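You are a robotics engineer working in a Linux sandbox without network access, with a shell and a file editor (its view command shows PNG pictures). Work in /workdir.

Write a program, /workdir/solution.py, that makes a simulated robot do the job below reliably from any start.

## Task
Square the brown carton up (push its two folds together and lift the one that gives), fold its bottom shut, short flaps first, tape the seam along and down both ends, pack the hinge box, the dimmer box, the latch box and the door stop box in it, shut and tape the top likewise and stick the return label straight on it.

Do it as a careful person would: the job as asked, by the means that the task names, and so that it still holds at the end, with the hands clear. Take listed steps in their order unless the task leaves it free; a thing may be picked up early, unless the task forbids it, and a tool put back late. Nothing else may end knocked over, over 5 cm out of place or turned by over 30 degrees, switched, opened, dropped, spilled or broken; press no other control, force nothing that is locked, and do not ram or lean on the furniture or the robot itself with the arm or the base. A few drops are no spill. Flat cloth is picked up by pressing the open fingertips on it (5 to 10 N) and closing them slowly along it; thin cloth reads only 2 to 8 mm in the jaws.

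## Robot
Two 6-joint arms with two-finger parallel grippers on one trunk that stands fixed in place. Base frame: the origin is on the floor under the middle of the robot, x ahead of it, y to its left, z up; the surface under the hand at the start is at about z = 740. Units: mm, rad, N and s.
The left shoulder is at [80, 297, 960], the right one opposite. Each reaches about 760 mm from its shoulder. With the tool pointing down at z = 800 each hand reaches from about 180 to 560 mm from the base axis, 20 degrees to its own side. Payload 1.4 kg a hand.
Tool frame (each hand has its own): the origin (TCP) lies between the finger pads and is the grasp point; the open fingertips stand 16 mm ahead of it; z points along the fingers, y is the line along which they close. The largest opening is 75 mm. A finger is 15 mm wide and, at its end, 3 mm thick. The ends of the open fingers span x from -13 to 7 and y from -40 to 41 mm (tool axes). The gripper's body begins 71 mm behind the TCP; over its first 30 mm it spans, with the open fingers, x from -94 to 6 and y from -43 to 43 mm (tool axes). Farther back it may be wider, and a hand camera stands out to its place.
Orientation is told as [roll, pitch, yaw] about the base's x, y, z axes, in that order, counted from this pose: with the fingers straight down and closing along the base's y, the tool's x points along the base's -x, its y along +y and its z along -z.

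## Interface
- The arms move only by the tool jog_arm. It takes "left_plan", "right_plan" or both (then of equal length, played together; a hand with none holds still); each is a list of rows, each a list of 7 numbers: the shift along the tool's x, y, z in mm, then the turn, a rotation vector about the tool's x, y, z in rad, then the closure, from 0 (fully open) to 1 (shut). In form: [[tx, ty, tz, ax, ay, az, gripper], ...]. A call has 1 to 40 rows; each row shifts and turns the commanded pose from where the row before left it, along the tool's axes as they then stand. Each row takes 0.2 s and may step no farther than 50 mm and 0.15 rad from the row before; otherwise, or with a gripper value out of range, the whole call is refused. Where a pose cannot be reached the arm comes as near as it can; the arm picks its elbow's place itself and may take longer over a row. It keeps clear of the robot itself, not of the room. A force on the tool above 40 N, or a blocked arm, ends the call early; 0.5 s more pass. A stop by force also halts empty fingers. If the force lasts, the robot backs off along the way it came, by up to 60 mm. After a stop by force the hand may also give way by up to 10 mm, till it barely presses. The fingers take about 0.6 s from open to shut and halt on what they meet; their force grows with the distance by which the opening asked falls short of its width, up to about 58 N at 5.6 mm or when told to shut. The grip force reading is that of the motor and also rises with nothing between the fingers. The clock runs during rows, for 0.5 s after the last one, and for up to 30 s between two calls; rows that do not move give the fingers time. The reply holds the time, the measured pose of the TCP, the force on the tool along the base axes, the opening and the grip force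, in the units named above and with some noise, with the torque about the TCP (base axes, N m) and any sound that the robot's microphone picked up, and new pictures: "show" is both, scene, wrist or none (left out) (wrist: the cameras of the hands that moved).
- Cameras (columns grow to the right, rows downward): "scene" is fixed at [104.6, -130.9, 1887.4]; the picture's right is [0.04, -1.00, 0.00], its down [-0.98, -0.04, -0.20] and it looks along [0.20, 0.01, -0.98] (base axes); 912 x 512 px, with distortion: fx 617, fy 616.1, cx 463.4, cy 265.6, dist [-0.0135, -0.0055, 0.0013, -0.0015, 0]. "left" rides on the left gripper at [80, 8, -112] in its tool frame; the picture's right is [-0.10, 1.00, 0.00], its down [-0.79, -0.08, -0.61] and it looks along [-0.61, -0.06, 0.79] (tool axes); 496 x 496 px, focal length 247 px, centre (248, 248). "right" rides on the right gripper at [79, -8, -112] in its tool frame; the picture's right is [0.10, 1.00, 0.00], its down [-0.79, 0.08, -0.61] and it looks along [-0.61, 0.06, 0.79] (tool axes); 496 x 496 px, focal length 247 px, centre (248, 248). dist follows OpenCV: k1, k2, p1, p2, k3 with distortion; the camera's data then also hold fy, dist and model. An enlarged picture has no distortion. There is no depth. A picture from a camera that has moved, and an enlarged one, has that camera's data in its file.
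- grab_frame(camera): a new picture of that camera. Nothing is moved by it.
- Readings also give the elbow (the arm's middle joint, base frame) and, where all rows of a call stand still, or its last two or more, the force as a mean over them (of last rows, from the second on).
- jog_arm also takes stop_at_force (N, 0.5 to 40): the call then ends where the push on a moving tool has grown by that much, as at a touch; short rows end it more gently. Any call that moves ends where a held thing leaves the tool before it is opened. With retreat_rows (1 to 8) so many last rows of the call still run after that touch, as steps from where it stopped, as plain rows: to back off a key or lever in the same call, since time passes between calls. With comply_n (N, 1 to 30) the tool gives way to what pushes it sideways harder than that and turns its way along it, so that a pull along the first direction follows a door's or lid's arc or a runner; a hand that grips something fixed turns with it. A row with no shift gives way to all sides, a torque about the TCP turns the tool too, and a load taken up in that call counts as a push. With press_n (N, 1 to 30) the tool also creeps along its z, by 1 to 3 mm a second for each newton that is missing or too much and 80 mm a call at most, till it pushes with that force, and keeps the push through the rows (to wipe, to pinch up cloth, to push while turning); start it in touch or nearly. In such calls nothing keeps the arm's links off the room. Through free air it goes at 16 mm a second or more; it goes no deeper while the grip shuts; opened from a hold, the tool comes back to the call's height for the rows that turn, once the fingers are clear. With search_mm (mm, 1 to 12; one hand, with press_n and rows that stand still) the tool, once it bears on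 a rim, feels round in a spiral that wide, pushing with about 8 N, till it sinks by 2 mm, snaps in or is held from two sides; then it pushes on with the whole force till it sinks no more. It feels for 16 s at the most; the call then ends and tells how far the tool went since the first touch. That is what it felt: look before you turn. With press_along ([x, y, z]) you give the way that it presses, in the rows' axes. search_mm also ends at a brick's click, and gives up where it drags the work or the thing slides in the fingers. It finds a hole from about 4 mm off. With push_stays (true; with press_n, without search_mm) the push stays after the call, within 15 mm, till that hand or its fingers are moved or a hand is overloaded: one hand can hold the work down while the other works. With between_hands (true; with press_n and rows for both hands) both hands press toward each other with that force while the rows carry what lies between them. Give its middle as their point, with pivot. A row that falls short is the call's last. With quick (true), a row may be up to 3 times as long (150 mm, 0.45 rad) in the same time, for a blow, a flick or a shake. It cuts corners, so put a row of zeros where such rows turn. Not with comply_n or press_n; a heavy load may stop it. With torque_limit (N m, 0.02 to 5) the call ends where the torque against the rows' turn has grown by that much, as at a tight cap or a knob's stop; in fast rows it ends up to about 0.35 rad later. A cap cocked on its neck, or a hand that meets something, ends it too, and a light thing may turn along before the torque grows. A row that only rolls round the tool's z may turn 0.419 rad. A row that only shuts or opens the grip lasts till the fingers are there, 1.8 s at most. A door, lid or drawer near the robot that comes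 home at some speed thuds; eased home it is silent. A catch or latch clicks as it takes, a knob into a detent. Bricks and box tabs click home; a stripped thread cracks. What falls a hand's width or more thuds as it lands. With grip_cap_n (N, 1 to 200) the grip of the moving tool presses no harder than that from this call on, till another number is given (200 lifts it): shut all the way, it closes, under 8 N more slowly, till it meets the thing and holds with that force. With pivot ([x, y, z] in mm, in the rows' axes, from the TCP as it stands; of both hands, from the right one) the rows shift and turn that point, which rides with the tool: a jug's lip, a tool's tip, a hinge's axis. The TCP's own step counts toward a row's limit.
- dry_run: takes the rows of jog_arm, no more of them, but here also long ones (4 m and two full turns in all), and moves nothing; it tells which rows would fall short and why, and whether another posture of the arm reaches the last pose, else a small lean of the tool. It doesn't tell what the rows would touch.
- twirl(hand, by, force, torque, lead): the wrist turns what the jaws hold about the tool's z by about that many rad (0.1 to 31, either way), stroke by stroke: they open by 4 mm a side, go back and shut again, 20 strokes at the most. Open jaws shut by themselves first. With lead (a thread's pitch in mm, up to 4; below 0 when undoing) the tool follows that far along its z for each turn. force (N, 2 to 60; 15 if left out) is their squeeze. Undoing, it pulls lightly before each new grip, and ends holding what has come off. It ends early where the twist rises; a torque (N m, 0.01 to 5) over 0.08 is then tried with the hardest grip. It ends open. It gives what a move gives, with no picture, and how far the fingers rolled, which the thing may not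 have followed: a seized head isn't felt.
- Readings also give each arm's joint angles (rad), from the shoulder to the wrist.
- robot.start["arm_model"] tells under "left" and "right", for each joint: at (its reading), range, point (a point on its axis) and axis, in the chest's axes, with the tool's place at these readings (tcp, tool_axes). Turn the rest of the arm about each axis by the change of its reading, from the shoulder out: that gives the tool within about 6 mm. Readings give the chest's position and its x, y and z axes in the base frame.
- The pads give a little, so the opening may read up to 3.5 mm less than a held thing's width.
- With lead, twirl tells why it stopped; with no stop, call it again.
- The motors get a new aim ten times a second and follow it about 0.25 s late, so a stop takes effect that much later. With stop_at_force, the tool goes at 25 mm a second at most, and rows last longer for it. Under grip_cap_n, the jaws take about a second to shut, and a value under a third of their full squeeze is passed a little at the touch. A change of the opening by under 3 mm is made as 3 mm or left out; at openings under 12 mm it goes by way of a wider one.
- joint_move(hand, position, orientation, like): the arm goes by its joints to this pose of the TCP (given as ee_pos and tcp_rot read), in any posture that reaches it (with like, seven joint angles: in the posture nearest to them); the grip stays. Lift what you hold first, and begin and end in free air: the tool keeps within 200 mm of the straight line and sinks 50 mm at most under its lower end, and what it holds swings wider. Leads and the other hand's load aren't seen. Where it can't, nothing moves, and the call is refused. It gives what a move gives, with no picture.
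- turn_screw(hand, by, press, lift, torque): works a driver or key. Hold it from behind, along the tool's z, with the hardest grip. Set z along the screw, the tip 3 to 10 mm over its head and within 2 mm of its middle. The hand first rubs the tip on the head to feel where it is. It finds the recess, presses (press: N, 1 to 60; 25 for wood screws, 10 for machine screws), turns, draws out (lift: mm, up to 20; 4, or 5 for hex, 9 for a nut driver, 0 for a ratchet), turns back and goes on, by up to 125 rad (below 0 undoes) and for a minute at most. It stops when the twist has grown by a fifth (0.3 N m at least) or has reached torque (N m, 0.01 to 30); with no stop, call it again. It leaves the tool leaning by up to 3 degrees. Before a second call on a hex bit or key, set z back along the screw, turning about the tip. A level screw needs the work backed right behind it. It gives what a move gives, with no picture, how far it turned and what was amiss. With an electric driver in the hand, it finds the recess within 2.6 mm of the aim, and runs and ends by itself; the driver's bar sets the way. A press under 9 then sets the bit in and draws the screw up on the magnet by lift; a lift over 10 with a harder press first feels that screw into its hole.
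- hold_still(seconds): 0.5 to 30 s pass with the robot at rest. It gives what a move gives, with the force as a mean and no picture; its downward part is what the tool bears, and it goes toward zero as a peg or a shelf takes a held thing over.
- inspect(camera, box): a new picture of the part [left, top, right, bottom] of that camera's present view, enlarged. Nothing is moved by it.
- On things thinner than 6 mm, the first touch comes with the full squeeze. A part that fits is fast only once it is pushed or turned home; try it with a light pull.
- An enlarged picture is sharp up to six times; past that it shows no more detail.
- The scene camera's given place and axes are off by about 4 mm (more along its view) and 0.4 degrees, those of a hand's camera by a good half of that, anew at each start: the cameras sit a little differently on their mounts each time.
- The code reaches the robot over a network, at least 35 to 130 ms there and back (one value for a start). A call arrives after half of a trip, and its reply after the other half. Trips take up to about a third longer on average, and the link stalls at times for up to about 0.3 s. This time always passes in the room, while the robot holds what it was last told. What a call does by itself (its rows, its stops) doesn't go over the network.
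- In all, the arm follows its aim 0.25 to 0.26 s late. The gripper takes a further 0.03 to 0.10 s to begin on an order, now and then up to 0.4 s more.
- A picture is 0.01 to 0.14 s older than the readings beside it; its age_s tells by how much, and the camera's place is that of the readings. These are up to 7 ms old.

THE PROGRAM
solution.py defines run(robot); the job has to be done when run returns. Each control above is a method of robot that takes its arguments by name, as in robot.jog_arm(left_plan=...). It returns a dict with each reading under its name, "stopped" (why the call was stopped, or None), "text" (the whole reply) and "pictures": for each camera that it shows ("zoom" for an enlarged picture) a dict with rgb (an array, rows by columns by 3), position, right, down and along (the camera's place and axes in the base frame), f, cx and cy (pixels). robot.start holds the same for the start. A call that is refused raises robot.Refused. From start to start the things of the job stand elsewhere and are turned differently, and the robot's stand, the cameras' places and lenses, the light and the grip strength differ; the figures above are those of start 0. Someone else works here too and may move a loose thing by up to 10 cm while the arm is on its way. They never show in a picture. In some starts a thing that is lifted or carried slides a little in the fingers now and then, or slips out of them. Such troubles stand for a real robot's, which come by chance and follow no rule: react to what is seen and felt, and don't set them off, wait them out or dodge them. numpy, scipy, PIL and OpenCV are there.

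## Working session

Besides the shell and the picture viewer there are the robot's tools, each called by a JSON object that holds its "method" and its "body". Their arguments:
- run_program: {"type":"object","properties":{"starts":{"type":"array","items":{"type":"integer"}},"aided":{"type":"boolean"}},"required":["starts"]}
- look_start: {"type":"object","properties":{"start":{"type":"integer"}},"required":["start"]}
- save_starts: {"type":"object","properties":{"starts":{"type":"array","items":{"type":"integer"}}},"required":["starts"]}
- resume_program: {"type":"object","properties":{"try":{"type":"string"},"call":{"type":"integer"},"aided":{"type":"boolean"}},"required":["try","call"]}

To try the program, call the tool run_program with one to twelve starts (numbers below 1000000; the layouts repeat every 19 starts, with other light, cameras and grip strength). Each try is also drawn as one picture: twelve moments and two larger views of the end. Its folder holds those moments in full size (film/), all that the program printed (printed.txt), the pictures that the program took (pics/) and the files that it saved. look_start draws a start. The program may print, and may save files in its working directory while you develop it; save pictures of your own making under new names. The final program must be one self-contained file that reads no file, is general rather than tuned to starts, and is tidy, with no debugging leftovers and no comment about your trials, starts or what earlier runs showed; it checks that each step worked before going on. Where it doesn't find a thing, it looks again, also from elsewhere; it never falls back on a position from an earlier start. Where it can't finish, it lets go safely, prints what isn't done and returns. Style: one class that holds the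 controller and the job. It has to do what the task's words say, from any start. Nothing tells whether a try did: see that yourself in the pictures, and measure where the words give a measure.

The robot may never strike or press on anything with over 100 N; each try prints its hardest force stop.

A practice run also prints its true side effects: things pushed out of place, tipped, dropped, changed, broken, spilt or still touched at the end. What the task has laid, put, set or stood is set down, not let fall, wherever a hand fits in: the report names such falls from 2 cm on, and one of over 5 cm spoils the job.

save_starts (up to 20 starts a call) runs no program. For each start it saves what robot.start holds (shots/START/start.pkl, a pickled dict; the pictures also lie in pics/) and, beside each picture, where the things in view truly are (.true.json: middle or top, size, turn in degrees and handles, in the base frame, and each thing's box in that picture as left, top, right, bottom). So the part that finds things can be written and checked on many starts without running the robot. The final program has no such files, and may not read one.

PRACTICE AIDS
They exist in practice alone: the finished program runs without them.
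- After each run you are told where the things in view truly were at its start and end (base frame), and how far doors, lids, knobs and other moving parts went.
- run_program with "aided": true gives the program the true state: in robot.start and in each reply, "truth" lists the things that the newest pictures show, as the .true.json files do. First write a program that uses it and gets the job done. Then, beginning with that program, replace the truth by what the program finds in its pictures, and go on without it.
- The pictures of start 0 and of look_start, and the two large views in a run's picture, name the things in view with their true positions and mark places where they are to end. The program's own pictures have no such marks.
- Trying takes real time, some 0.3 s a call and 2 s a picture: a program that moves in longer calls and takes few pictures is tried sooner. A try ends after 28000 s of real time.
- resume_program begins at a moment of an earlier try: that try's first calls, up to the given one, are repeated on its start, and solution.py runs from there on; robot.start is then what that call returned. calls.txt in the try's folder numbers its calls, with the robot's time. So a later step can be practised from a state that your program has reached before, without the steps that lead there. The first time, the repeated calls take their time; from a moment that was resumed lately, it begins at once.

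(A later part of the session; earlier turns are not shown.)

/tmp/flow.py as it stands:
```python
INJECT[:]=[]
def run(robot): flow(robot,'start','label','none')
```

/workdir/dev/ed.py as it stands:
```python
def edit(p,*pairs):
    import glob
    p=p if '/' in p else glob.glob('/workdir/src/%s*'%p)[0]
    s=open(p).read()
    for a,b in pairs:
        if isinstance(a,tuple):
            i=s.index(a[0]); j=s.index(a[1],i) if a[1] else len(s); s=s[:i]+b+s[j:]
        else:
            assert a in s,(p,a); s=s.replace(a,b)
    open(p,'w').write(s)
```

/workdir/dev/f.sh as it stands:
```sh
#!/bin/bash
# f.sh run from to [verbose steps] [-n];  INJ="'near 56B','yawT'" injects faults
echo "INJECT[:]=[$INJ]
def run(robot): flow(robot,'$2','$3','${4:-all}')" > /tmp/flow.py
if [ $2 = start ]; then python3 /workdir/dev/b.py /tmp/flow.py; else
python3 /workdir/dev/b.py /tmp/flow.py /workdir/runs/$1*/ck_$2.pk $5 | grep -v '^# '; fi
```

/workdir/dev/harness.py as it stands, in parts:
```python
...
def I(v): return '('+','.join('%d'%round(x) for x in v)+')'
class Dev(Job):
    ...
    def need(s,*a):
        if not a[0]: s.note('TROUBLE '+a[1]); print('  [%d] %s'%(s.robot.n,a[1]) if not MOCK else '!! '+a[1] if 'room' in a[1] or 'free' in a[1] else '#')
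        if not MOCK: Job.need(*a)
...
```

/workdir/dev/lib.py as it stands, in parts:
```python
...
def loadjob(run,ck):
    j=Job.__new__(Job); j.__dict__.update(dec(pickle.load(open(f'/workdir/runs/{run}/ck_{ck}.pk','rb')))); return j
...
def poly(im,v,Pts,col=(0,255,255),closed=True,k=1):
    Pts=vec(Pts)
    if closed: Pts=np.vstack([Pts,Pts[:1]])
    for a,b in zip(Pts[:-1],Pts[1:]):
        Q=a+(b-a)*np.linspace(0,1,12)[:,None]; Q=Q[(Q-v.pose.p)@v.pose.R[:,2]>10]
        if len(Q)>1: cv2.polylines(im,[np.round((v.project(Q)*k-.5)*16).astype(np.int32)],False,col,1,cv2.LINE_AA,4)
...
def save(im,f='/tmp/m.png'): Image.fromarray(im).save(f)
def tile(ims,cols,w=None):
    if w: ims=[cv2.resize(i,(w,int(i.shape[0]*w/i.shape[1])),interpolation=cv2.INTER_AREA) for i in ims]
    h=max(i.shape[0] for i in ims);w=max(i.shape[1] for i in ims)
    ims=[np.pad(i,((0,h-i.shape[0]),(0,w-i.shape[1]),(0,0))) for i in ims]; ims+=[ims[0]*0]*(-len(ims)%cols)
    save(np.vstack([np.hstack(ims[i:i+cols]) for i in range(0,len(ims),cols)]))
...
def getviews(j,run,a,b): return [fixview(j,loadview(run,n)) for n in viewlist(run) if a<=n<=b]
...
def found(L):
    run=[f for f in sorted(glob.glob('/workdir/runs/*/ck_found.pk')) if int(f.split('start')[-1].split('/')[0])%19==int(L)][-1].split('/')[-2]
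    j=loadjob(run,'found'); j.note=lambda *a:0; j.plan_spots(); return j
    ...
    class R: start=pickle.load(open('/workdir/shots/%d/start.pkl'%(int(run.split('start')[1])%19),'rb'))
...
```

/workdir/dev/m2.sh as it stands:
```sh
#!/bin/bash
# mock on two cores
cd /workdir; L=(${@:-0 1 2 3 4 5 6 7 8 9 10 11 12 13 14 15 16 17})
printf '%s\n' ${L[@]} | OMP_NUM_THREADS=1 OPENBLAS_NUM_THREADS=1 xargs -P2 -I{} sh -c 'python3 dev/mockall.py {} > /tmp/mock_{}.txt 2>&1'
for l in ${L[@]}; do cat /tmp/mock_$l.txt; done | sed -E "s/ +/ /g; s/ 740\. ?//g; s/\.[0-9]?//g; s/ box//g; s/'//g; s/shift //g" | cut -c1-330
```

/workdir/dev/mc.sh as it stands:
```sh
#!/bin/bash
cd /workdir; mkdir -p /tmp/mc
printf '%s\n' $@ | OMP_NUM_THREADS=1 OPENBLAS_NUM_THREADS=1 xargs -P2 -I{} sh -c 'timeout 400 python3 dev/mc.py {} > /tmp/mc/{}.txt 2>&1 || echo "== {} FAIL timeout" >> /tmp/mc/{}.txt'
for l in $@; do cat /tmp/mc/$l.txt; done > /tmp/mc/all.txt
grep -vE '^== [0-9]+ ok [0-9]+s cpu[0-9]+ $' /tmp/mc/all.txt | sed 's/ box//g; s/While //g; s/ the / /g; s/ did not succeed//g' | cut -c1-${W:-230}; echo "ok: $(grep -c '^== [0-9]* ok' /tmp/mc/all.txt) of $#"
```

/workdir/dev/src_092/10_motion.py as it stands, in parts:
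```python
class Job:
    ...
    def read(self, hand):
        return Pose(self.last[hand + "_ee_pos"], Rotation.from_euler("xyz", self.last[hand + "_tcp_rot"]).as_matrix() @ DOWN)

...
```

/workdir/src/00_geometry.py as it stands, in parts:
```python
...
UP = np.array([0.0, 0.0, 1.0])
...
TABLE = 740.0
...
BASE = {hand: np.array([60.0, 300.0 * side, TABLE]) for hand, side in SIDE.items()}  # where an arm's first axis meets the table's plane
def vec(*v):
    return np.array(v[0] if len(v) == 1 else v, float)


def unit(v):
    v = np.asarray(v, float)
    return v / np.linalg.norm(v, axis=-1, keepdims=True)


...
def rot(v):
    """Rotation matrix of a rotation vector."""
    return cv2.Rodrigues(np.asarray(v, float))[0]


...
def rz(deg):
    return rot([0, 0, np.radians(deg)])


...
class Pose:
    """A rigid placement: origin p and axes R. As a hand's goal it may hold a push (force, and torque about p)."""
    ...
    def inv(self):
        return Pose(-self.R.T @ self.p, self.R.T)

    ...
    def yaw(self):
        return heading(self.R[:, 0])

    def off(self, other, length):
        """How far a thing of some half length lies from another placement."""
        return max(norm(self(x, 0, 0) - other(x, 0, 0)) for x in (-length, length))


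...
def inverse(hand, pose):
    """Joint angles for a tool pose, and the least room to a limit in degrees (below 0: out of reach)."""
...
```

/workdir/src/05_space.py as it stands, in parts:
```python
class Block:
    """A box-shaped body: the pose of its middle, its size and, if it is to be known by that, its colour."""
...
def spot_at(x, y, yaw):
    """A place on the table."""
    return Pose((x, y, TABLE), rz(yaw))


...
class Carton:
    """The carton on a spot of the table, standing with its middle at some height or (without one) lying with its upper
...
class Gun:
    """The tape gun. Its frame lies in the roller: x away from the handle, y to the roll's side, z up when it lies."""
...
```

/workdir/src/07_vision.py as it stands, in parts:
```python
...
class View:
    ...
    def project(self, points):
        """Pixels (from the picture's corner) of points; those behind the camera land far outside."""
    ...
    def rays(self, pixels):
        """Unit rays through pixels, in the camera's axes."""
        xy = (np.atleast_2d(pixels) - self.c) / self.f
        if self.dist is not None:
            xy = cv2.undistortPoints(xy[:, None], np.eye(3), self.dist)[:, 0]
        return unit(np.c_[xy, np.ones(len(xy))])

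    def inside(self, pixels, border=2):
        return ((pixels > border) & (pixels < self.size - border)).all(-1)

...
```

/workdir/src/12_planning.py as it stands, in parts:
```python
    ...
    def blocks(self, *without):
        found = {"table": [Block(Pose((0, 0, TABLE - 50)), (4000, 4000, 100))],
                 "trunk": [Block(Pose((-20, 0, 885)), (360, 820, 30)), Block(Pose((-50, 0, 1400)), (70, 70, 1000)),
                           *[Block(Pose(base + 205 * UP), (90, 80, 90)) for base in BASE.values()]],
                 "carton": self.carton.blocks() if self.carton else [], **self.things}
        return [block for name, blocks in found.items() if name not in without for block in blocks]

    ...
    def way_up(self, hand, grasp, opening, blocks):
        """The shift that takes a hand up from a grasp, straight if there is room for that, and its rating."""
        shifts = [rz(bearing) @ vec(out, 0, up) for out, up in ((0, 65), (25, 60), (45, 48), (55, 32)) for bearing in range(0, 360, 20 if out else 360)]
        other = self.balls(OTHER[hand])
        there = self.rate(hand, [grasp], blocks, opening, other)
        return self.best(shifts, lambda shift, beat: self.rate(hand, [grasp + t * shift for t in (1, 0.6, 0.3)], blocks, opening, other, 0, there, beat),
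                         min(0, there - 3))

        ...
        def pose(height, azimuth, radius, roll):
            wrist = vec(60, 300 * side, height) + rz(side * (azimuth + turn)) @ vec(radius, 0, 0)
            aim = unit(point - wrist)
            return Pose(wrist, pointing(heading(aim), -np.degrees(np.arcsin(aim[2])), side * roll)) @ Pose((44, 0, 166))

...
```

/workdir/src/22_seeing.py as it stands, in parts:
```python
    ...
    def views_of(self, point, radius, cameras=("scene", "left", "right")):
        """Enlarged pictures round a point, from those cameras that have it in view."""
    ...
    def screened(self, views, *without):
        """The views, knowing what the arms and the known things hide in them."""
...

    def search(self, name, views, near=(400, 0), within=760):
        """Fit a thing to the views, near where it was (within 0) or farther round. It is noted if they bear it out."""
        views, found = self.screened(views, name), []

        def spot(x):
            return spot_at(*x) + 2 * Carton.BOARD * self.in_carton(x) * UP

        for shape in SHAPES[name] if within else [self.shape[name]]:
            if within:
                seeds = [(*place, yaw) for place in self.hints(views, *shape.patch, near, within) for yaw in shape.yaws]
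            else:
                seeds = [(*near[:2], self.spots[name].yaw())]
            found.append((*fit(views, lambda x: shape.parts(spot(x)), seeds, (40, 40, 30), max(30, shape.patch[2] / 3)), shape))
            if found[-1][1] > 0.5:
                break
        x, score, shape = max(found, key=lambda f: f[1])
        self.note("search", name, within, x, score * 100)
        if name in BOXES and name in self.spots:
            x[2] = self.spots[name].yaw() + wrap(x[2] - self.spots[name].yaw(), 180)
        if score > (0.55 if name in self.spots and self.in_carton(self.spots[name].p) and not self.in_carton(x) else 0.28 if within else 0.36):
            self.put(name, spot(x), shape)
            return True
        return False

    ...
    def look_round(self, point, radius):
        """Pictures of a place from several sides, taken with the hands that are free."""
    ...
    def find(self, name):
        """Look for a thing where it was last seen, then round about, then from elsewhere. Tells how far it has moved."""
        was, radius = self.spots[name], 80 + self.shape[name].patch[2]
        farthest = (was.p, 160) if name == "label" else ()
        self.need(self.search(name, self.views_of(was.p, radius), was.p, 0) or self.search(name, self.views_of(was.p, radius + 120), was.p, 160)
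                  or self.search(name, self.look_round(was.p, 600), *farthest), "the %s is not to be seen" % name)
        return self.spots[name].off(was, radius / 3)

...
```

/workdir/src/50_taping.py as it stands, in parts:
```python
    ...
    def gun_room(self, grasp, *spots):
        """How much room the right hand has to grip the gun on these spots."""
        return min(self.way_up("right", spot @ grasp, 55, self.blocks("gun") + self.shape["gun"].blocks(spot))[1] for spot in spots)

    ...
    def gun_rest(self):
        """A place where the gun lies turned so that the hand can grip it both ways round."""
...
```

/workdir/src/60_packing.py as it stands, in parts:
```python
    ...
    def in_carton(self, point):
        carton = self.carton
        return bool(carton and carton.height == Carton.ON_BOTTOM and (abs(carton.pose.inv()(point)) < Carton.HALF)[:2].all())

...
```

View /tmp/m.png

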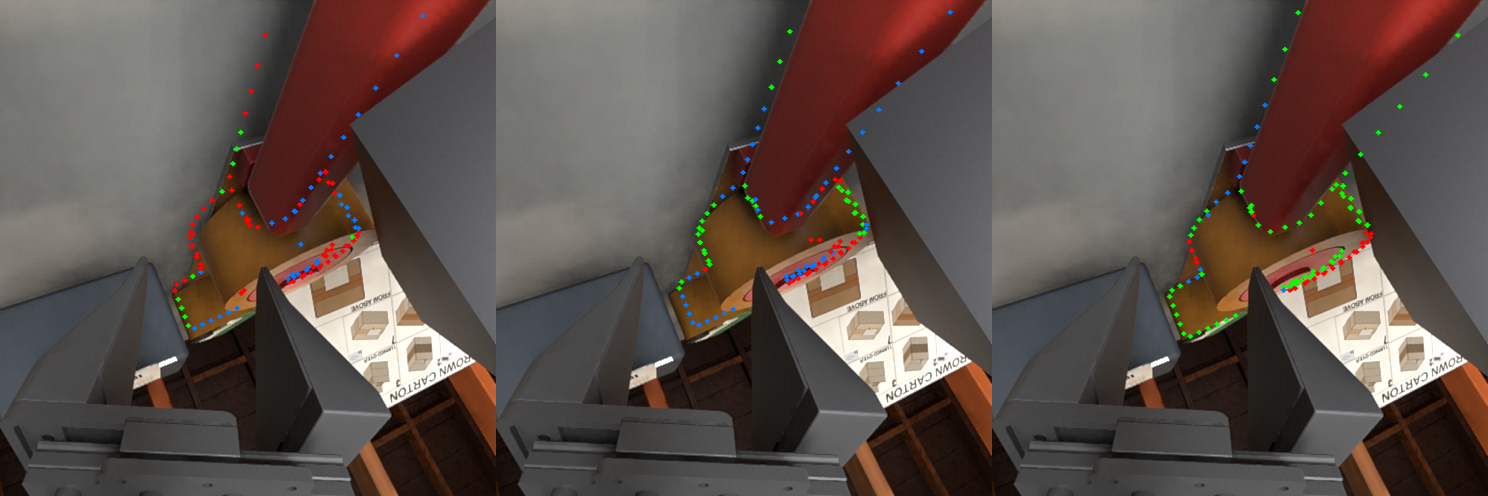

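```bash
cd /workdir && for k in 160 0; do for n in gun box label; do echo "$n $k: $(cat runs/0[89]*/notes.txt | grep -E "search .*$n $k " | sed -E 's/ \|l.*//' | awk '{print int($NF)}' | sort -n | head -45 | tr '\n' ' ')"; done; done; grep -E "search gun (760|340)" runs/09[3-8]*/notes.txt | sed -E 's/ \|l.*//'; cat dev/regbox.py; cat src/60_packing.py
```

```text
gun 160: -40 -38 -36 -35 -31 -31 -31 -29 -29 -20 -9 32 36 61 64 
box 160: -46 20 24 24 25 29 30 32 35 39 51 51 52 55 56 62 65 68 85 85 87 89 91 91 
label 160: -19 -14 
gun 0: -49 -49 -49 -49 -49 -49 -49 -49 -49 -49 -49 -39 -37 9 19 37 41 43 43 43 44 45 45 46 46 46 47 47 47 48 48 48 48 48 49 49 49 49 49 49 49 50 50 50 51 
box 0: -48 -48 -47 -47 -44 -36 -31 -7 -6 -1 2 4 7 8 10 11 11 11 12 13 13 14 14 14 14 15 15 15 15 16 17 17 18 18 19 19 19 20 20 20 21 21 21 21 21 
label 0: -45 -37 76 77 79 83 83 84 84 85 85 85 85 86 86 87 87 87 87 87 87 87 88 88 88 88 88 89 89 89 89 89 89 90 90 90 90 90 90 91 91 91 92 92 92 
runs/095_start18/notes.txt:#23 search gun 760 [235.5 786.4 334.8] -1.8
runs/095_start37/notes.txt:#23 search gun 760 [229.9 770.2 307.1] -3.4
runs/096_start18/notes.txt:#45 search gun 760 [  36.6 -493.1  316.4] 43.2
runs/097_start18/notes.txt:#45 search gun 760 [  33.2 -492.9  315.4] 43.1
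runs/098_start18/notes.txt:#45 search gun 760 [  34.3 -493.2  316.1] 43.3
runs/098_start37/notes.txt:#45 search gun 760 [  33.7 -492.5  315.5] 46.5
runs/098_start50/notes.txt:#23 search gun 760 [ 503.6 -256.6   -1.9] 72.0
runs/098_start53/notes.txt:#23 search gun 760 [ 548.3 -244.1    1.2] 72.4
exec(open('/workdir/dev/lib.py').read())
out={}
for L in range(int(sys.argv[2]),19,2):
    run=[f for f in sorted(glob.glob('/workdir/runs/*/ck_found.pk')) if int(f.split('start')[-1].split('/')[0])%19==L and int(f.split('/')[-2][:3])<=96][-1].split('/')[-2]
    j=loadjob(run,'found'); j.note=lambda *a:setattr(j,'noted',a); V=getviews(j,run,0,j.ncall); r=[]
    for n in BOXES: j.things.pop(n); j.spots.pop(n)
    j.carton=None
    for n in BOXES: j.search(n,V); r.append((*j.noted[3],j.noted[4]))
    H=[]
    for f in sorted(glob.glob(f'/workdir/runs/{run}/ck_g*.pk')):
        k=loadjob(run,f.split('ck_')[1][:-3]); h=[h for h in HANDS if k.carried[h] in BOXES]
        if not h: continue
        k.note=lambda *a:setattr(k,'noted',a); W=getviews(k,run,k.ncall+1,k.ncall+3); k.views_of=lambda *a:W; k.need=lambda *a:0; k.find_held(h[0]); H.append((*k.noted[1],k.noted[2]))
    out[L]=(vec(r),vec(H))
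pickle.dump(out,open('/tmp/rb_%s%s.pk'%tuple(sys.argv[1:3]),'wb'))

    # ---- the boxes

    def grasps(self, name, tilts=(-32, -40, -25), shifts=(0, -8, 8), leans=(0,)):
        """Poses of the tool across a box, from its spot: by default those with which the hand fits into the carton."""
        length, _, height = self.shape[name].looks[0].size
        return [Pose(R=rz(turn)) @ Pose((shift, 0, max(20.5, height - 10) + abs(lean) / 4), rx(lean) @ pointing(0, 90 + tilt))
                for lean, shift, tilt, turn in product(leans, shifts, tilts, (0, 180)) if abs(shift) < length / 2 - 13]

    def best_grasp(self, name, spot, grasps):
        blocks, opening = self.blocks("table", name), self.shape[name].width + 14
        return self.best(grasps, lambda grasp, beat: self.rate(self.packer, [spot @ grasp + up * UP for up in (0, 30, 65)], blocks, opening,
                                                               beat=max(beat, -3)), 5)

    def draw_near(self, name):
        """Slide a box that is out of reach toward the shoulder, with a fingertip on its top."""
        start = self.spots[name]
        self.slide(name, start, start + 110 * unit(BASE[self.packer] - start.p), 6, **{self.packer: [self.shape[name].looks[0].size * UP]})
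        self.find(name)

    def shift_box(self, name):
        """Move a box out of the carton's way, to a place from where it can be packed."""
        grasp, room = self.best_grasp(name, self.spots[name],
                                      self.grasps(name, (-15, -30, 0, -42, 15, -52, 30), (0, 12, -12, 21, -21, 28, -28), (0, 14, -14)))
        if room < 1:
            return self.draw_near(name)
        balls, blocks, packing = self.shape[name].balls, self.blocks("table", name) + self.zone, self.grasps(name, shifts=(0,))

        def rating(place, beat):
            worst = min((distance(placed(place, balls), blocks) - 20) / 3, self.on_table(place.p) - 30)
            for grasps in ([grasp], packing):
                if worst > max(beat, 0):
                    worst = min(worst, self.best_grasp(name, place, grasps)[1])
            return worst

        turn = heading(grasp.R[:, 1]) - 90
        azimuths = SIDE[self.packer] * vec(sorted(range(-20, 93, 4), key=lambda azimuth: abs(azimuth - 15)))
        places = [Pose(BASE[self.packer] + rz(azimuth) @ vec(radius, 0, 0), rz(azimuth - turn + skew)) for skew, radius, azimuth in
                  product((0, 40, -40, 80, -80), (380, 350, 410, 320, 440, 290, 470, 500, 530), azimuths)]
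        place, room = self.best(places, rating, 5)
        self.note("shift", name, place.p, place.yaw(), room)
        self.need(room > 0, "there is no free place for the %s" % name)
        if self.take(self.packer, name, grasp):
            self.set_down(self.packer, place)
            self.find(name)

    def in_carton(self, point):
        carton = self.carton
        return bool(carton and carton.height == Carton.ON_BOTTOM and (abs(carton.pose.inv()(point)) < Carton.HALF)[:2].all())

    def far_end(self):
        """The end of the carton away from the left shoulder: only there has the hand room to set a box down."""
        return -np.sign(self.carton.spot.inv()(BASE[self.packer])[1])

    def way_in(self):
        """The way of the held box down between the flaps, to a corner at the far end."""
        name, carton, end, hold = self.carried[self.packer], self.carton, self.far_end(), self.hold[self.packer]
        length, width, _ = self.shape[name].looks[0].size
        blocks = carton.blocks()[:8] + self.blocks("table", "carton")

        def way(pitch, inner, gap, lean, side):
            R = ry(-side * lean) @ rx(end * pitch) @ rz(90 + 90 * end - heading(hold.R[:, 1]))
            place = Pose((side * (width / 2 + gap), end * (length / 2 + inner), 2 * Carton.BOARD + (width * sin(lean) + length * abs(sin(pitch))) / 2), R)
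            return [carton.spot @ (place + (-side * inward, 0, up)) for inward, up in ((20, 200), (14, 130), (2, 50), (0, 14), (0, 0))]

        def rating(option, beat):
            places = way(*option)[::-1]
            room = distance(placed(places[0], self.shape[name].balls), blocks) - 7
            return room if room <= beat else min(room, self.rate(self.packer, [p @ hold for p in places], blocks, width + 3, beat=beat))

        option, room = self.best(product((0, 7, -7, 14, -14), (8, 13, 4), (12, 17, 7, 2), (6, 11, 0), (1, -1)), rating, 5)
        self.note("way", name, option, room)
        self.need(room > -7, "there is no room for the %s in the carton" % name)
        return way(*option)

    def loose(self):
        """The boxes that are not packed, the nearest first."""
        return sorted((name for name in BOXES if not self.in_carton(self.spots[name].p)), key=lambda name: norm(self.spots[name].p - BASE[self.packer]))

    def packed(self):
        return [name for name in BOXES if name not in self.loose()]

    def put_carton(self, carton):
        """Note where the carton is, with the boxes in it."""
        for name in self.packed():
            self.put(name, carton.spot @ self.carton.spot.inv() @ self.spots[name])
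        self.carton = carton

    def look_in(self):
        """See from above how the boxes lie in the carton."""
        def over(dip):
            return [self.carton.spot @ tip_at((-10, 0, 220), pointing(90 * self.far_end(), dip))]

        self.travel(self.packer, *over(*self.choose(self.packer, over, product((85, 78, 70, 60)), self.blocks(), 75, enough=3, what="a look")), 75)
        views = self.views_of(self.carton.pose.p, 260)
        self.find_carton(views)
        for name in self.packed():
            if not self.search(name, views, self.spots[name].p, 0):
                with suppress(Failed):  # a box that is seen nowhere else lies hidden behind a wall
                    self.find(name)

    def turn_carton(self, spot):
        self.take_ends(spot, [self.packer])
        self.let_go(self.packer)
        self.look_in()

    def pack_next(self):
        """Take the next step of packing: two boxes go in at one end, then the carton is turned for the other two."""
        self.find_carton()
        if sum(self.carton.spot.inv()(self.spots[name].p)[1] * self.far_end() > 0 for name in self.packed()) > 1:
            return self.turn_carton(self.pack_spots[int(self.far_end() != SIDE[self.packer])])
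        for name in self.loose():
            grasp, room = self.best_grasp(name, self.spots[name], self.grasps(name))
            if room > 0:
                if self.take(self.packer, name, grasp):
                    self.set_down(self.packer)
                    self.look_in()
                return
        self.shift_box(self.loose()[0])
```

```bash
cd /workdir && cat > /tmp/a.py <<'E'
exec(open('/workdir/dev/lib.py').read())
r='098_start18'; j=loadjob(r,'sq'); j.note=lambda *a:print(*a)
V=j.screened(getviews(j,r,239,244),'gun'); ims=[]
print(V[2].pose.p, np.degrees(inverse('right',V[2].hands['right'][0])[0]))
for v in (V[3],V[4],V[2]):
    im=v.rgb.copy()
    for z in (870,900): poly(im,v,[(-200,-410,z),(160,-410,z),(160,410,z),(-200,410,z)],(0,255,255) if z>880 else (255,255,0))
    ims.append(im[:496])
save(np.hstack(ims))
E
python3 /tmp/a.py
```

```text
[-173.9 -434.3  846.7] [-132.5   26.4  119.    55.8   54.8  -93.4]
```

View /tmp/m.png

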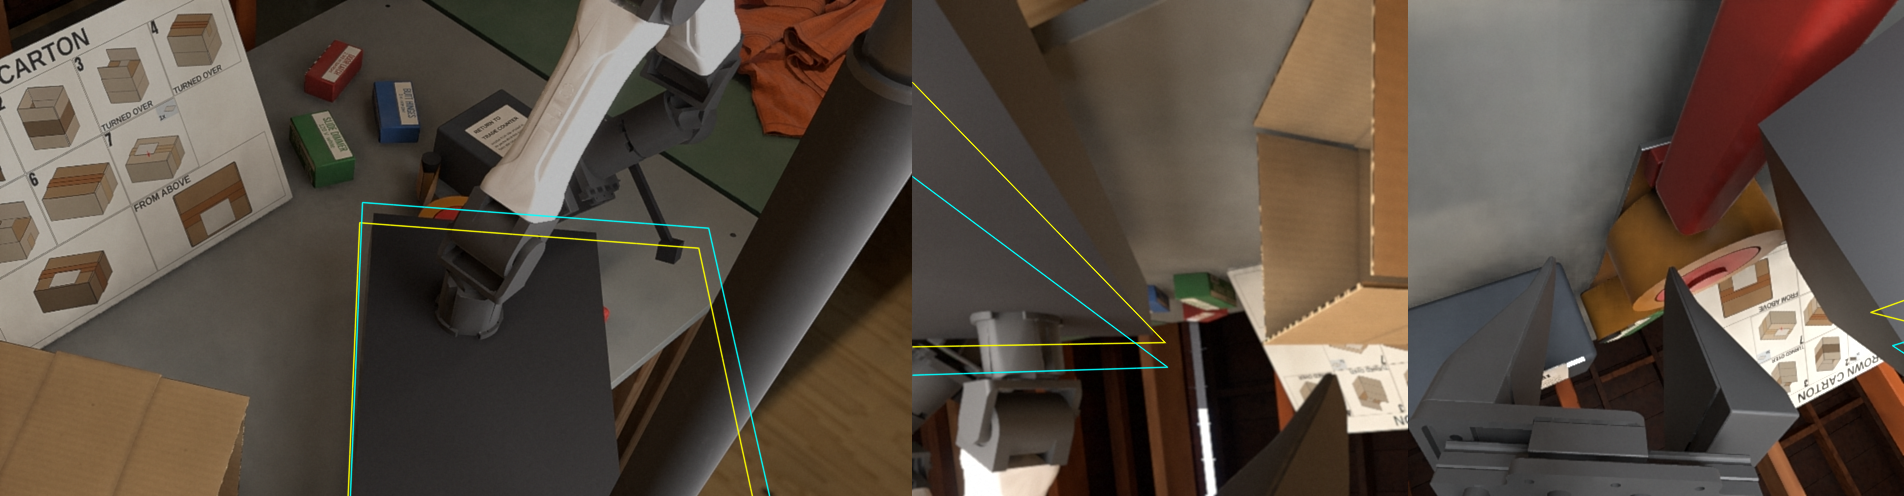

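```bash
cd /workdir && cat > /tmp/a.py <<'E'
exec(open('/workdir/dev/lib.py').read())
r='098_start18'; j=loadjob(r,'sq'); j.note=lambda *a:print(*a)
V=j.screened(getviews(j,r,239,244),'gun'); ims=[]
def line(v,a,b,u):
    n=unit(np.cross(vec(a)-v.pose.p,vec(b)-v.pose.p)); return [v.f[0]*(v.pose.R@v.rays(vec(u))[0])@n]
def res(x):
    x0,x1,y,z1,z0=x
    return np.r_[V[3].project((x1,y,z1))-(373,213),V[3].project((x0,y,z1))-(597,232),V[2].project((x0,y,z0))-(352,127),V[4].project((x1,y,z1))-(240,318),
      line(V[4],(x1,y,z1),(x1,0,z1),(53,0)),line(V[4],(x1,y,z0),(x1,0,z0),(112,0)),line(V[3],(x1,y,z1),(x1,0,z1),(358,490)),line(V[3],(x0,y,z1),(x0,0,z1),(618,470))]
o=least_squares(res,[-90,150,-410,880,830]); print(o.x,o.fun)
x0,x1,y,z1,z0=o.x
for v in (V[3],V[4],V[2]):
    im=v.rgb.copy()
    for z in (z0,z1): poly(im,v,[(x0,y,z),(x1,y,z),(x1,410,z),(x0,410,z)],(0,255,255) if z==z1 else (255,255,0))
    ims.append(im[:496])
save(np.hstack(ims))
E
python3 /tmp/a.py
```

```text
[ -94.3  165.7 -427.5  843.6  803.1] [-20.2  15.2  -7.   14.1  -4.3  -0.3  18.    5.2  16.6  14.7 -17.4   1.7]
```

View /tmp/m.png

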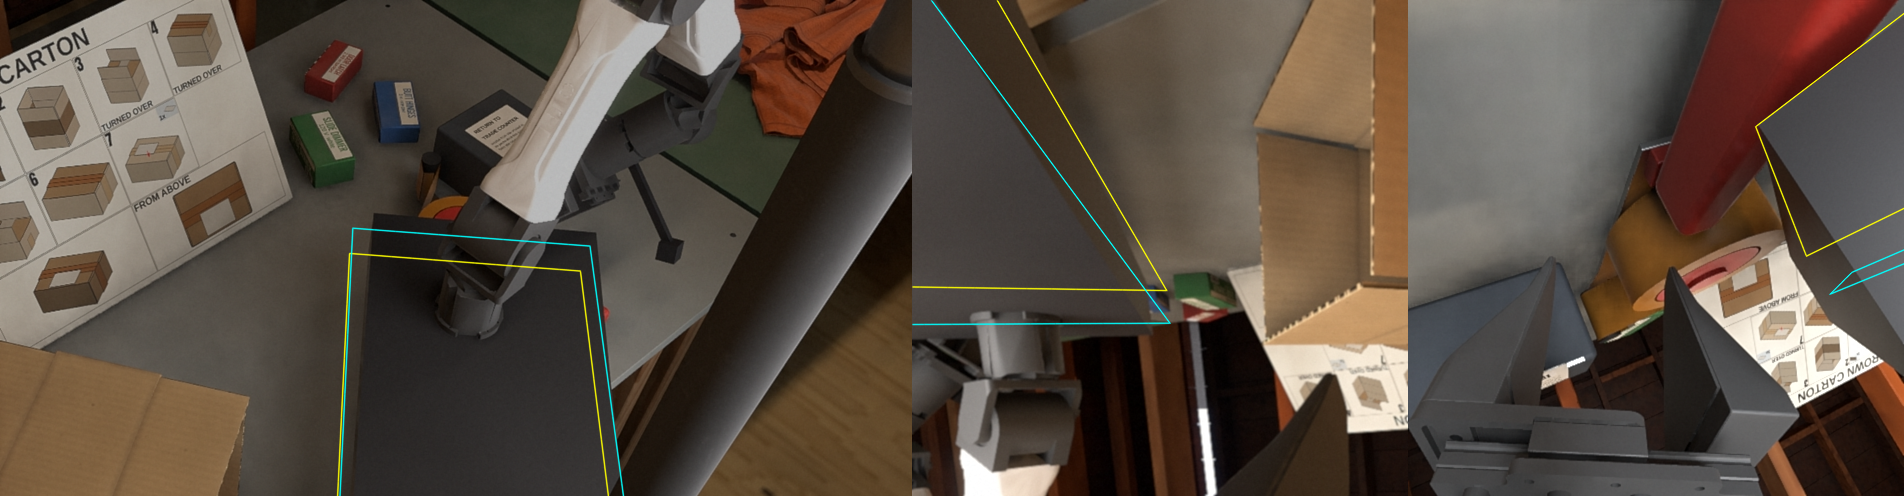

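```bash
cd /workdir && cat > /tmp/a.py <<'E'
exec(open('/workdir/dev/lib.py').read())
r='098_start18'; j=loadjob(r,'sq'); j.note=lambda *a:print(*a)
V=getviews(j,r,0,260); ims=[]
C=vec([(150,-400,880),(-80,-400,880),(150,400,880)])
for v in V:
    if v.name!='scene' and v.inside(v.project(C),10).any(): print(v.call,v.name,I(v.pose.p),I(v.f),v.inside(v.project(C),10)); 
for v in V:
    if v.call in (240,243,244):
        im=np.uint8(255*(v.rgb/255)**.5)
        for z in (863,893): poly(im,v,[(-80,-400,z),(140,-400,z),(140,400,z),(-80,400,z)],(0,255,255) if z>880 else (255,255,0))
        ims.append(cv2.resize(im,(640,640)))
tile(ims,3)
E
python3 /tmp/a.py
```

```text
6 left (343,503,992) (247,247) [ True False False]
22 right (151,-541,1087) (247,247) [ True False False]
32 right (144,-309,1023) (247,247) [ True False False]
140 left (267,275,981) (492,492) [ True  True False]
141 right (239,-427,1034) (316,316) [ True False False]
167 left (242,416,979) (504,504) [ True False False]
200 left (314,358,981) (437,437) [ True False False]
201 right (291,-393,1056) (378,378) [False False  True]
236 right (298,-376,1046) (380,380) [False False  True]
240 left (242,409,978) (956,956) [ True False False]
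243 left (242,409,978) (583,583) [ True False False]
244 right (-174,-434,847) (247,247) [ True False False]
```

View /tmp/m.png

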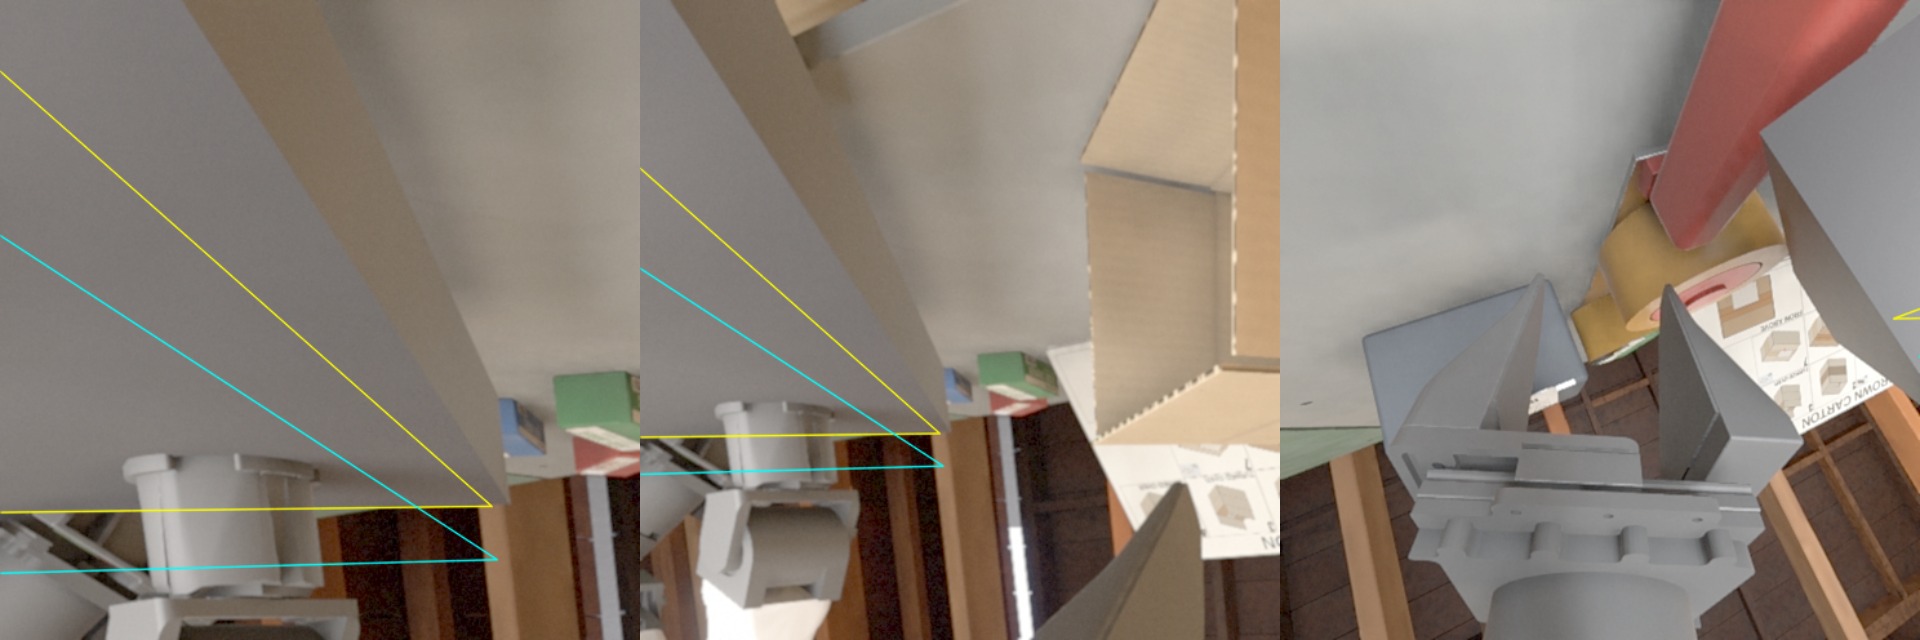

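```bash
cd /workdir && cat > /tmp/a.py <<'E'
exec(open('/workdir/dev/lib.py').read())
r='098_start18'; j=loadjob(r,'sq'); j.note=lambda *a:print(*a)
V=j.screened(getviews(j,r,239,244),'gun'); ims=[]
def line(v,a,b,u):
    n=unit(np.cross(vec(a)-v.pose.p,vec(b)-v.pose.p)); return [v.f[0]*(v.pose.R@v.rays(vec(u))[0])@n]
G=j.scene.pose@j.scene.told.inv(); print(G(0,0,850),G.yaw()); G=Pose(G(0,0,850)*(1,1,0),rz(G.yaw()))
def res(x):
    x0,x1,y,z1,z0=x; k=496/640
    return np.r_[V[3].project(G(x1,y,z1))-(373,213),V[3].project(G(x0,y,z1))-(597,232),.2*(V[2].project(G(x0,y,z0))-(372,103)),V[1].project(G(x1,y,z1))-vec(509,500)*k,V[1].project(G(x1,y,z0))-vec(500,410)*k,
      line(V[1],G(x1,y,z1),G(x1,0,z1),(185*k,0)),line(V[1],G(x1,y,z0),G(x1,0,z0),(315*k,0)),line(V[3],G(x1,y,z1),G(x1,0,z1),(358,490)),line(V[3],G(x0,y,z1),G(x0,0,z1),(618,470))]
o=least_squares(res,[-90,150,-410,880,830]); print(o.x,o.fun)
for L in range(18):
    k=found(L); G=k.scene.pose@k.scene.told.inv(); print(L,I(G(0,0,850)),round(G.yaw(),1),I(k.scene.told.p),end=' | ')
E
python3 /tmp/a.py
```

```text
[-10.8  -2.6 858. ] -1.640365581335443
[ -74.9  173.2 -428.7  852.3  798.7] [ -5.1   5.1  -1.6   7.8  -8.5   1.5   7.9  -2.7   7.8  -3.6   8.4   7.9 -10.8   0.1]
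0 (-7,2,856) 0.2 (47,-23,1873) | 1 (9,1,851) -1.3 (72,-749,1448) | 2 (-7,4,860) -0.0 (143,-556,1605) | 3 (-9,2,846) 0.5 (184,548,1708) | 4 (-3,7,854) -0.1 (311,-87,1844) | 5 (-3,1,851) 0.4 (54,645,1585) | 6 (3,-5,848) -1.0 (-159,-996,2199) | 7 (-7,1,854) 0.6 (119,369,2201) | 8 (0,10,843) -0.2 (-10,-47,2194) | 9 (-25,-4,854) 0.0 (228,-877,1851) | 10 (6,-9,847) 0.6 (118,-264,1843) | 11 (-8,-4,863) 1.2 (202,329,1890) | 12 (0,-3,850) -0.6 (224,648,1575) | 13 (8,-5,851) -0.2 (185,556,1703) | 14 (18,-5,843) -1.5 (-115,-1428,1832) | 15 (-6,-4,845) -0.5 (287,-776,1452) | 16 (-19,2,860) -0.2 (278,-805,1466) | 17 (-4,6,849) 0.9 (128,581,1732) | 
```

```bash
cd /workdir && cat > /tmp/a.py <<'E'
exec(open('/workdir/dev/lib.py').read())
ims=[]
for r in ('091_start42','091_start46'):
    j=loadjob(r,'found'); V=getviews(j,r,0,400); n=0
    C=vec([(160,-420,850),(160,420,850)])
    S=[v for v in V if v.name=='scene'][:1]; H=[v for v in V if v.name!='scene' and v.inside(v.project(C),25).any()]
    H=sorted(H,key=lambda v:v.pose.p[2]); H=H[:1]+H[len(H)//2:][:1]+H[-1:]
    for v in S+H:
        im=np.uint8(255*(v.rgb/255)**.6)
        for z in (800,855): poly(im,v,[(-80,-425,z),(170,-425,z),(170,425,z),(-80,425,z)],(0,255,255) if z>820 else (255,255,0))
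        ims.append(im[:496,200:696] if v.name=='scene' else im); print(v.call,I(v.pose.p))
tile(ims,4,450)
E
python3 /tmp/a.py
```

```text
23 (313,-87,1846)
200 (418,-441,900)
6 (338,516,993)
22 (165,-548,1089)
23 (-6,-46,2187)
314 (510,-382,897)
62 (308,-376,1046)
397 (361,161,1083)
```

View /tmp/m.png

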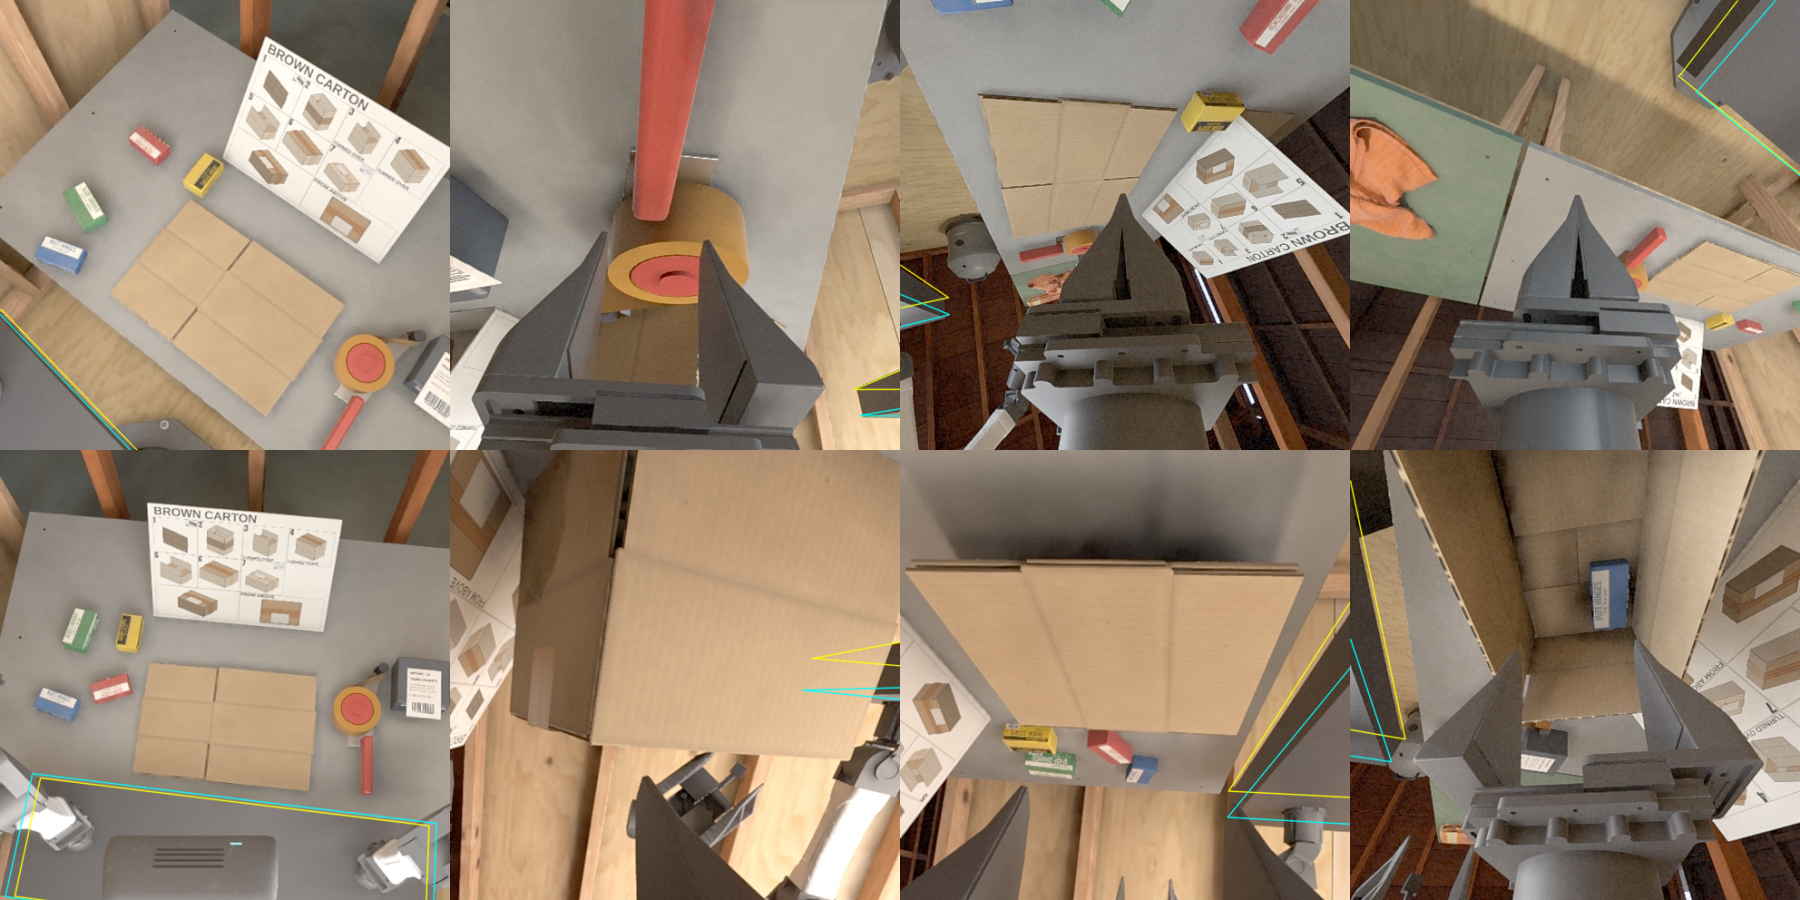

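```bash
cd /workdir && cat > /tmp/e.py <<'E'
exec(open('/workdir/dev/ed.py').read())
edit('12', (('        found = {"table"','                 "carton": self'),'''        askew = rot(UP * (self.offset["right"][0] - self.offset["left"][0]) / 2)
        found = {"table": [Block(Pose((0, 0, TABLE - 50)), (4000, 4000, 100))],
                 "trunk": [Block(Pose((45, 0, 830), askew), (250, 850, 60)), Block(Pose((10, 0, 910)), (160, 380, 100)),
                           Block(Pose((-50, 0, 1400)), (70, 70, 1000)), *[Block(Pose(base + 185 * UP), (90, 80, 130)) for base in BASE.values()]],
'''),("(55, 32))","(55, 32), (65, 12))"))
edit('22', ('''            return spot_at(*x) + 2 * Carton.BOARD * self.in_carton(x) * UP
''','''            return spot_at(*x[:3]) + (2 * Carton.BOARD * self.in_carton(x[:3]) + x[3]) * UP
'''),
("    def search(self, name, views, near=(400, 0), within=760):","    def search(self, name, views, near=(400, 0), within=760, enough=0.28, slack=0.01):"),
('''        """Fit a thing to the views, near where it was (within 0) or farther round. It is noted if they bear it out."""''',
'''        """Fit a thing to the views, where it was (within 0) or farther round, with some slack in height.
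        It is noted if they bear out enough of it."""'''),
("[(*place, yaw) for place","[(*place, yaw, 0) for place"),("self.spots[name].yaw())]","self.spots[name].yaw(), 0)]"),
("(40, 40, 30), max(30","(40, 40, 30, slack), max(30"),
("not self.in_carton(x) else 0.28 if within else 0.36)","not self.in_carton(x[:3]) else enough)"),
(('        farthest = (was.p','        return self.spots[name].off(was'),'''        farthest, views = (was.p, 160) if name == "label" else (), self.views_of(was.p, radius)
        self.need(self.search(name, views, was.p, 0, 0.36) or self.search(name, self.views_of(was.p, radius + 120), was.p, 160, 0.45)
                  or name == "gun" and self.search(name, views, was.p, 0, 0.25, 8)
                  or self.search(name, self.look_round(was.p, 600), *farthest), "the %s is not to be seen" % name)
'''))
edit('60',("self.spots[name].p, 0):","self.spots[name].p, 0, 0.36):"))
E
python3 /tmp/e.py; grep -n "search(" src/*.py | cut -c1-170; grep -E "search .*box 160" runs/0[89]*/notes.txt | sed -E 's/ \|l.*//' | awk '$NF<46'; cat > /tmp/a.py <<'E'
exec(open('/workdir/dev/lib.py').read())
for r,a in (('098_start18',239),('098_start37',236)):
    j=loadjob(r,'sq'); j.note=lambda *a:print(*a); s0=j.spots['gun']
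    j.search('gun',getviews(j,r,a,a+2),s0.p,0,9); j.search('gun',getviews(j,r,a,a+2),s0.p,0,9,8); j.search('gun',getviews(j,r,a+3,a+5),s0.p,160,9)
    rest=j.gun_rest()
    print([(k,round(j.gun_room(Gun.LYING@g,s0))) for k,g in enumerate(Gun.GRASPS) if j.gun_room(Gun.LYING@g,s0)>-18])
print([(L,round(float(np.degrees(found(L).offset['right'][0]-found(L).offset['left'][0])/2),1)) for L in (1,3,4,6,9,14,17)])
E
python3 /tmp/a.py
```

```text
src/10_motion.py:120:            slip = re.search(r"row (\d+).*held thing left", stopped)
src/22_seeing.py:47:    def search(self, name, views, near=(400, 0), within=760, enough=0.28, slack=0.01):
src/22_seeing.py:92:        self.need(self.search(name, views, was.p, 0, 0.36) or self.search(name, self.views_of(was.p, radius + 120), was.p, 160, 0.45)
src/22_seeing.py:93:                  or name == "gun" and self.search(name, views, was.p, 0, 0.25, 8)
src/22_seeing.py:94:                  or self.search(name, self.look_round(was.p, 600), *farthest), "the %s is not to be seen" % name)
src/22_seeing.py:100:            return self.search(name, views, place, 340) or self.search(name, views)
src/22_seeing.py:103:        if self.search("leaflet", views) and abs(self.spots["leaflet"].yaw()) > 22:
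src/22_seeing.py:107:            self.need(self.search(name, views) or any(look_again(name, place) for place in places), "the %s is not to be seen" % name)
src/50_taping.py:115:                if re.search(r"heard:.*\brip", heard):
src/60_packing.py:98:            if not self.search(name, views, self.spots[name].p, 0, 0.36):
runs/086_start15/notes.txt:#534 search door stop box 160 [602.8 392.1   9.3] 24.2
runs/086_start15/notes.txt:#562 search door stop box 160 [614.4 360.   88.2] 25.2
runs/086_start15/notes.txt:#591 search door stop box 160 [614.  280.8   4. ] 30.5
runs/086_start2/notes.txt:#590 search dimmer box 160 [400.5  32.4  88.3] 20.6
runs/087_start26/notes.txt:#400 search hinge box 160 [182.8 149.1   0. ] -46.5
runs/087_start26/notes.txt:#449 search hinge box 160 [503.2 342.5 117.6] 32.7
runs/088_start24/notes.txt:#594 search dimmer box 160 [371.1  21.1 105.1] 39.4
runs/088_start33/notes.txt:#528 search dimmer box 160 [368.3  24.7 106. ] 24.9
runs/090_start39/notes.txt:#559 search dimmer box 160 [367.1  23.7 106.9] 35.8
runs/091_start40/notes.txt:#541 search dimmer box 160 [402.8  -0.4 104.7] 29.7
search gun 0 [  41.3 -486.4  -43.     0. ] 18.991160955280478
search gun 0 [  33.7 -484.7  -43.1    8.7] 38.97187218842939
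search gun 160 [-165.7 -364.4  138.9    0. ] 2.9039306845854833
rest [ 340. -300.  740.] 40.0 15.0
[(6, -17), (11, -17), (18, -4), (20, -8), (21, -15), (22, -13), (23, -3), (30, -2), (32, -1), (33, -8), (34, -7), (35, -14)]
search gun 0 [  38.1 -486.5  -42.8    0. ] 21.444169314238597
search gun 0 [  31.5 -485.2  -43.8    9.8] 39.63929425244698
search gun 160 [  37.4 -486.7  316.3    0. ] 24.30289790681524
rest [ 340. -300.  740.] 40.0 15.0
[(18, -5), (20, -9), (21, -16), (22, -15), (23, -5), (30, -3), (32, -1), (33, -9), (34, -7), (35, -14)]
[(1, -1.8), (3, -0.1), (4, 0.2), (6, -1.4), (9, -0.1), (14, -2.4), (17, 1.5)]
```

```bash
cd /workdir && cat > /tmp/e.py <<'E'
exec(open('/workdir/dev/ed.py').read())
edit('22', (("        self.need(self.search(name, views, was.p, 0, 0.36)",'        return self.spots[name].off(was'),'''        self.need(self.search(name, views, was.p, 0, 0.36) or name == "gun" and self.search(name, views, was.p, 0, 0.3, 8)
                  or self.search(name, self.views_of(was.p, radius + 120), was.p, 160)
                  or self.search(name, self.look_round(was.p, 600), *farthest), "the %s is not to be seen" % name)
'''))
E
python3 /tmp/e.py; dev/m2.sh | grep -E '!!|rror|While'; W=300 dev/mc.sh 4000 4001; dev/f.sh 098_start18 sq label none -n
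```

```text
!! grasp 0 -18
!! left the door stop [, 52, -45] -20 (0s)
!! left the door stop [, 42, -90] -17 (0s)
!! left the door stop [, 65, -45] -3 (0s)
 !! room right -0 call 582
!! grasp 0 -8
 !! room right -2 call 254
== 4000 FAIL moving tape gun 316s cpu28 !! slide carton | !! grasp 23 -20 | moving tape gun, no free way for right arm. | !! near wall 0 left travel
== 4001 FAIL moving tape gun 314s cpu29 !! slide carton | !! grasp 23 -22 | moving tape gun, no free way for right arm. | !! near wall 0 left travel
ok: 0 of 2
resume at call 236
```

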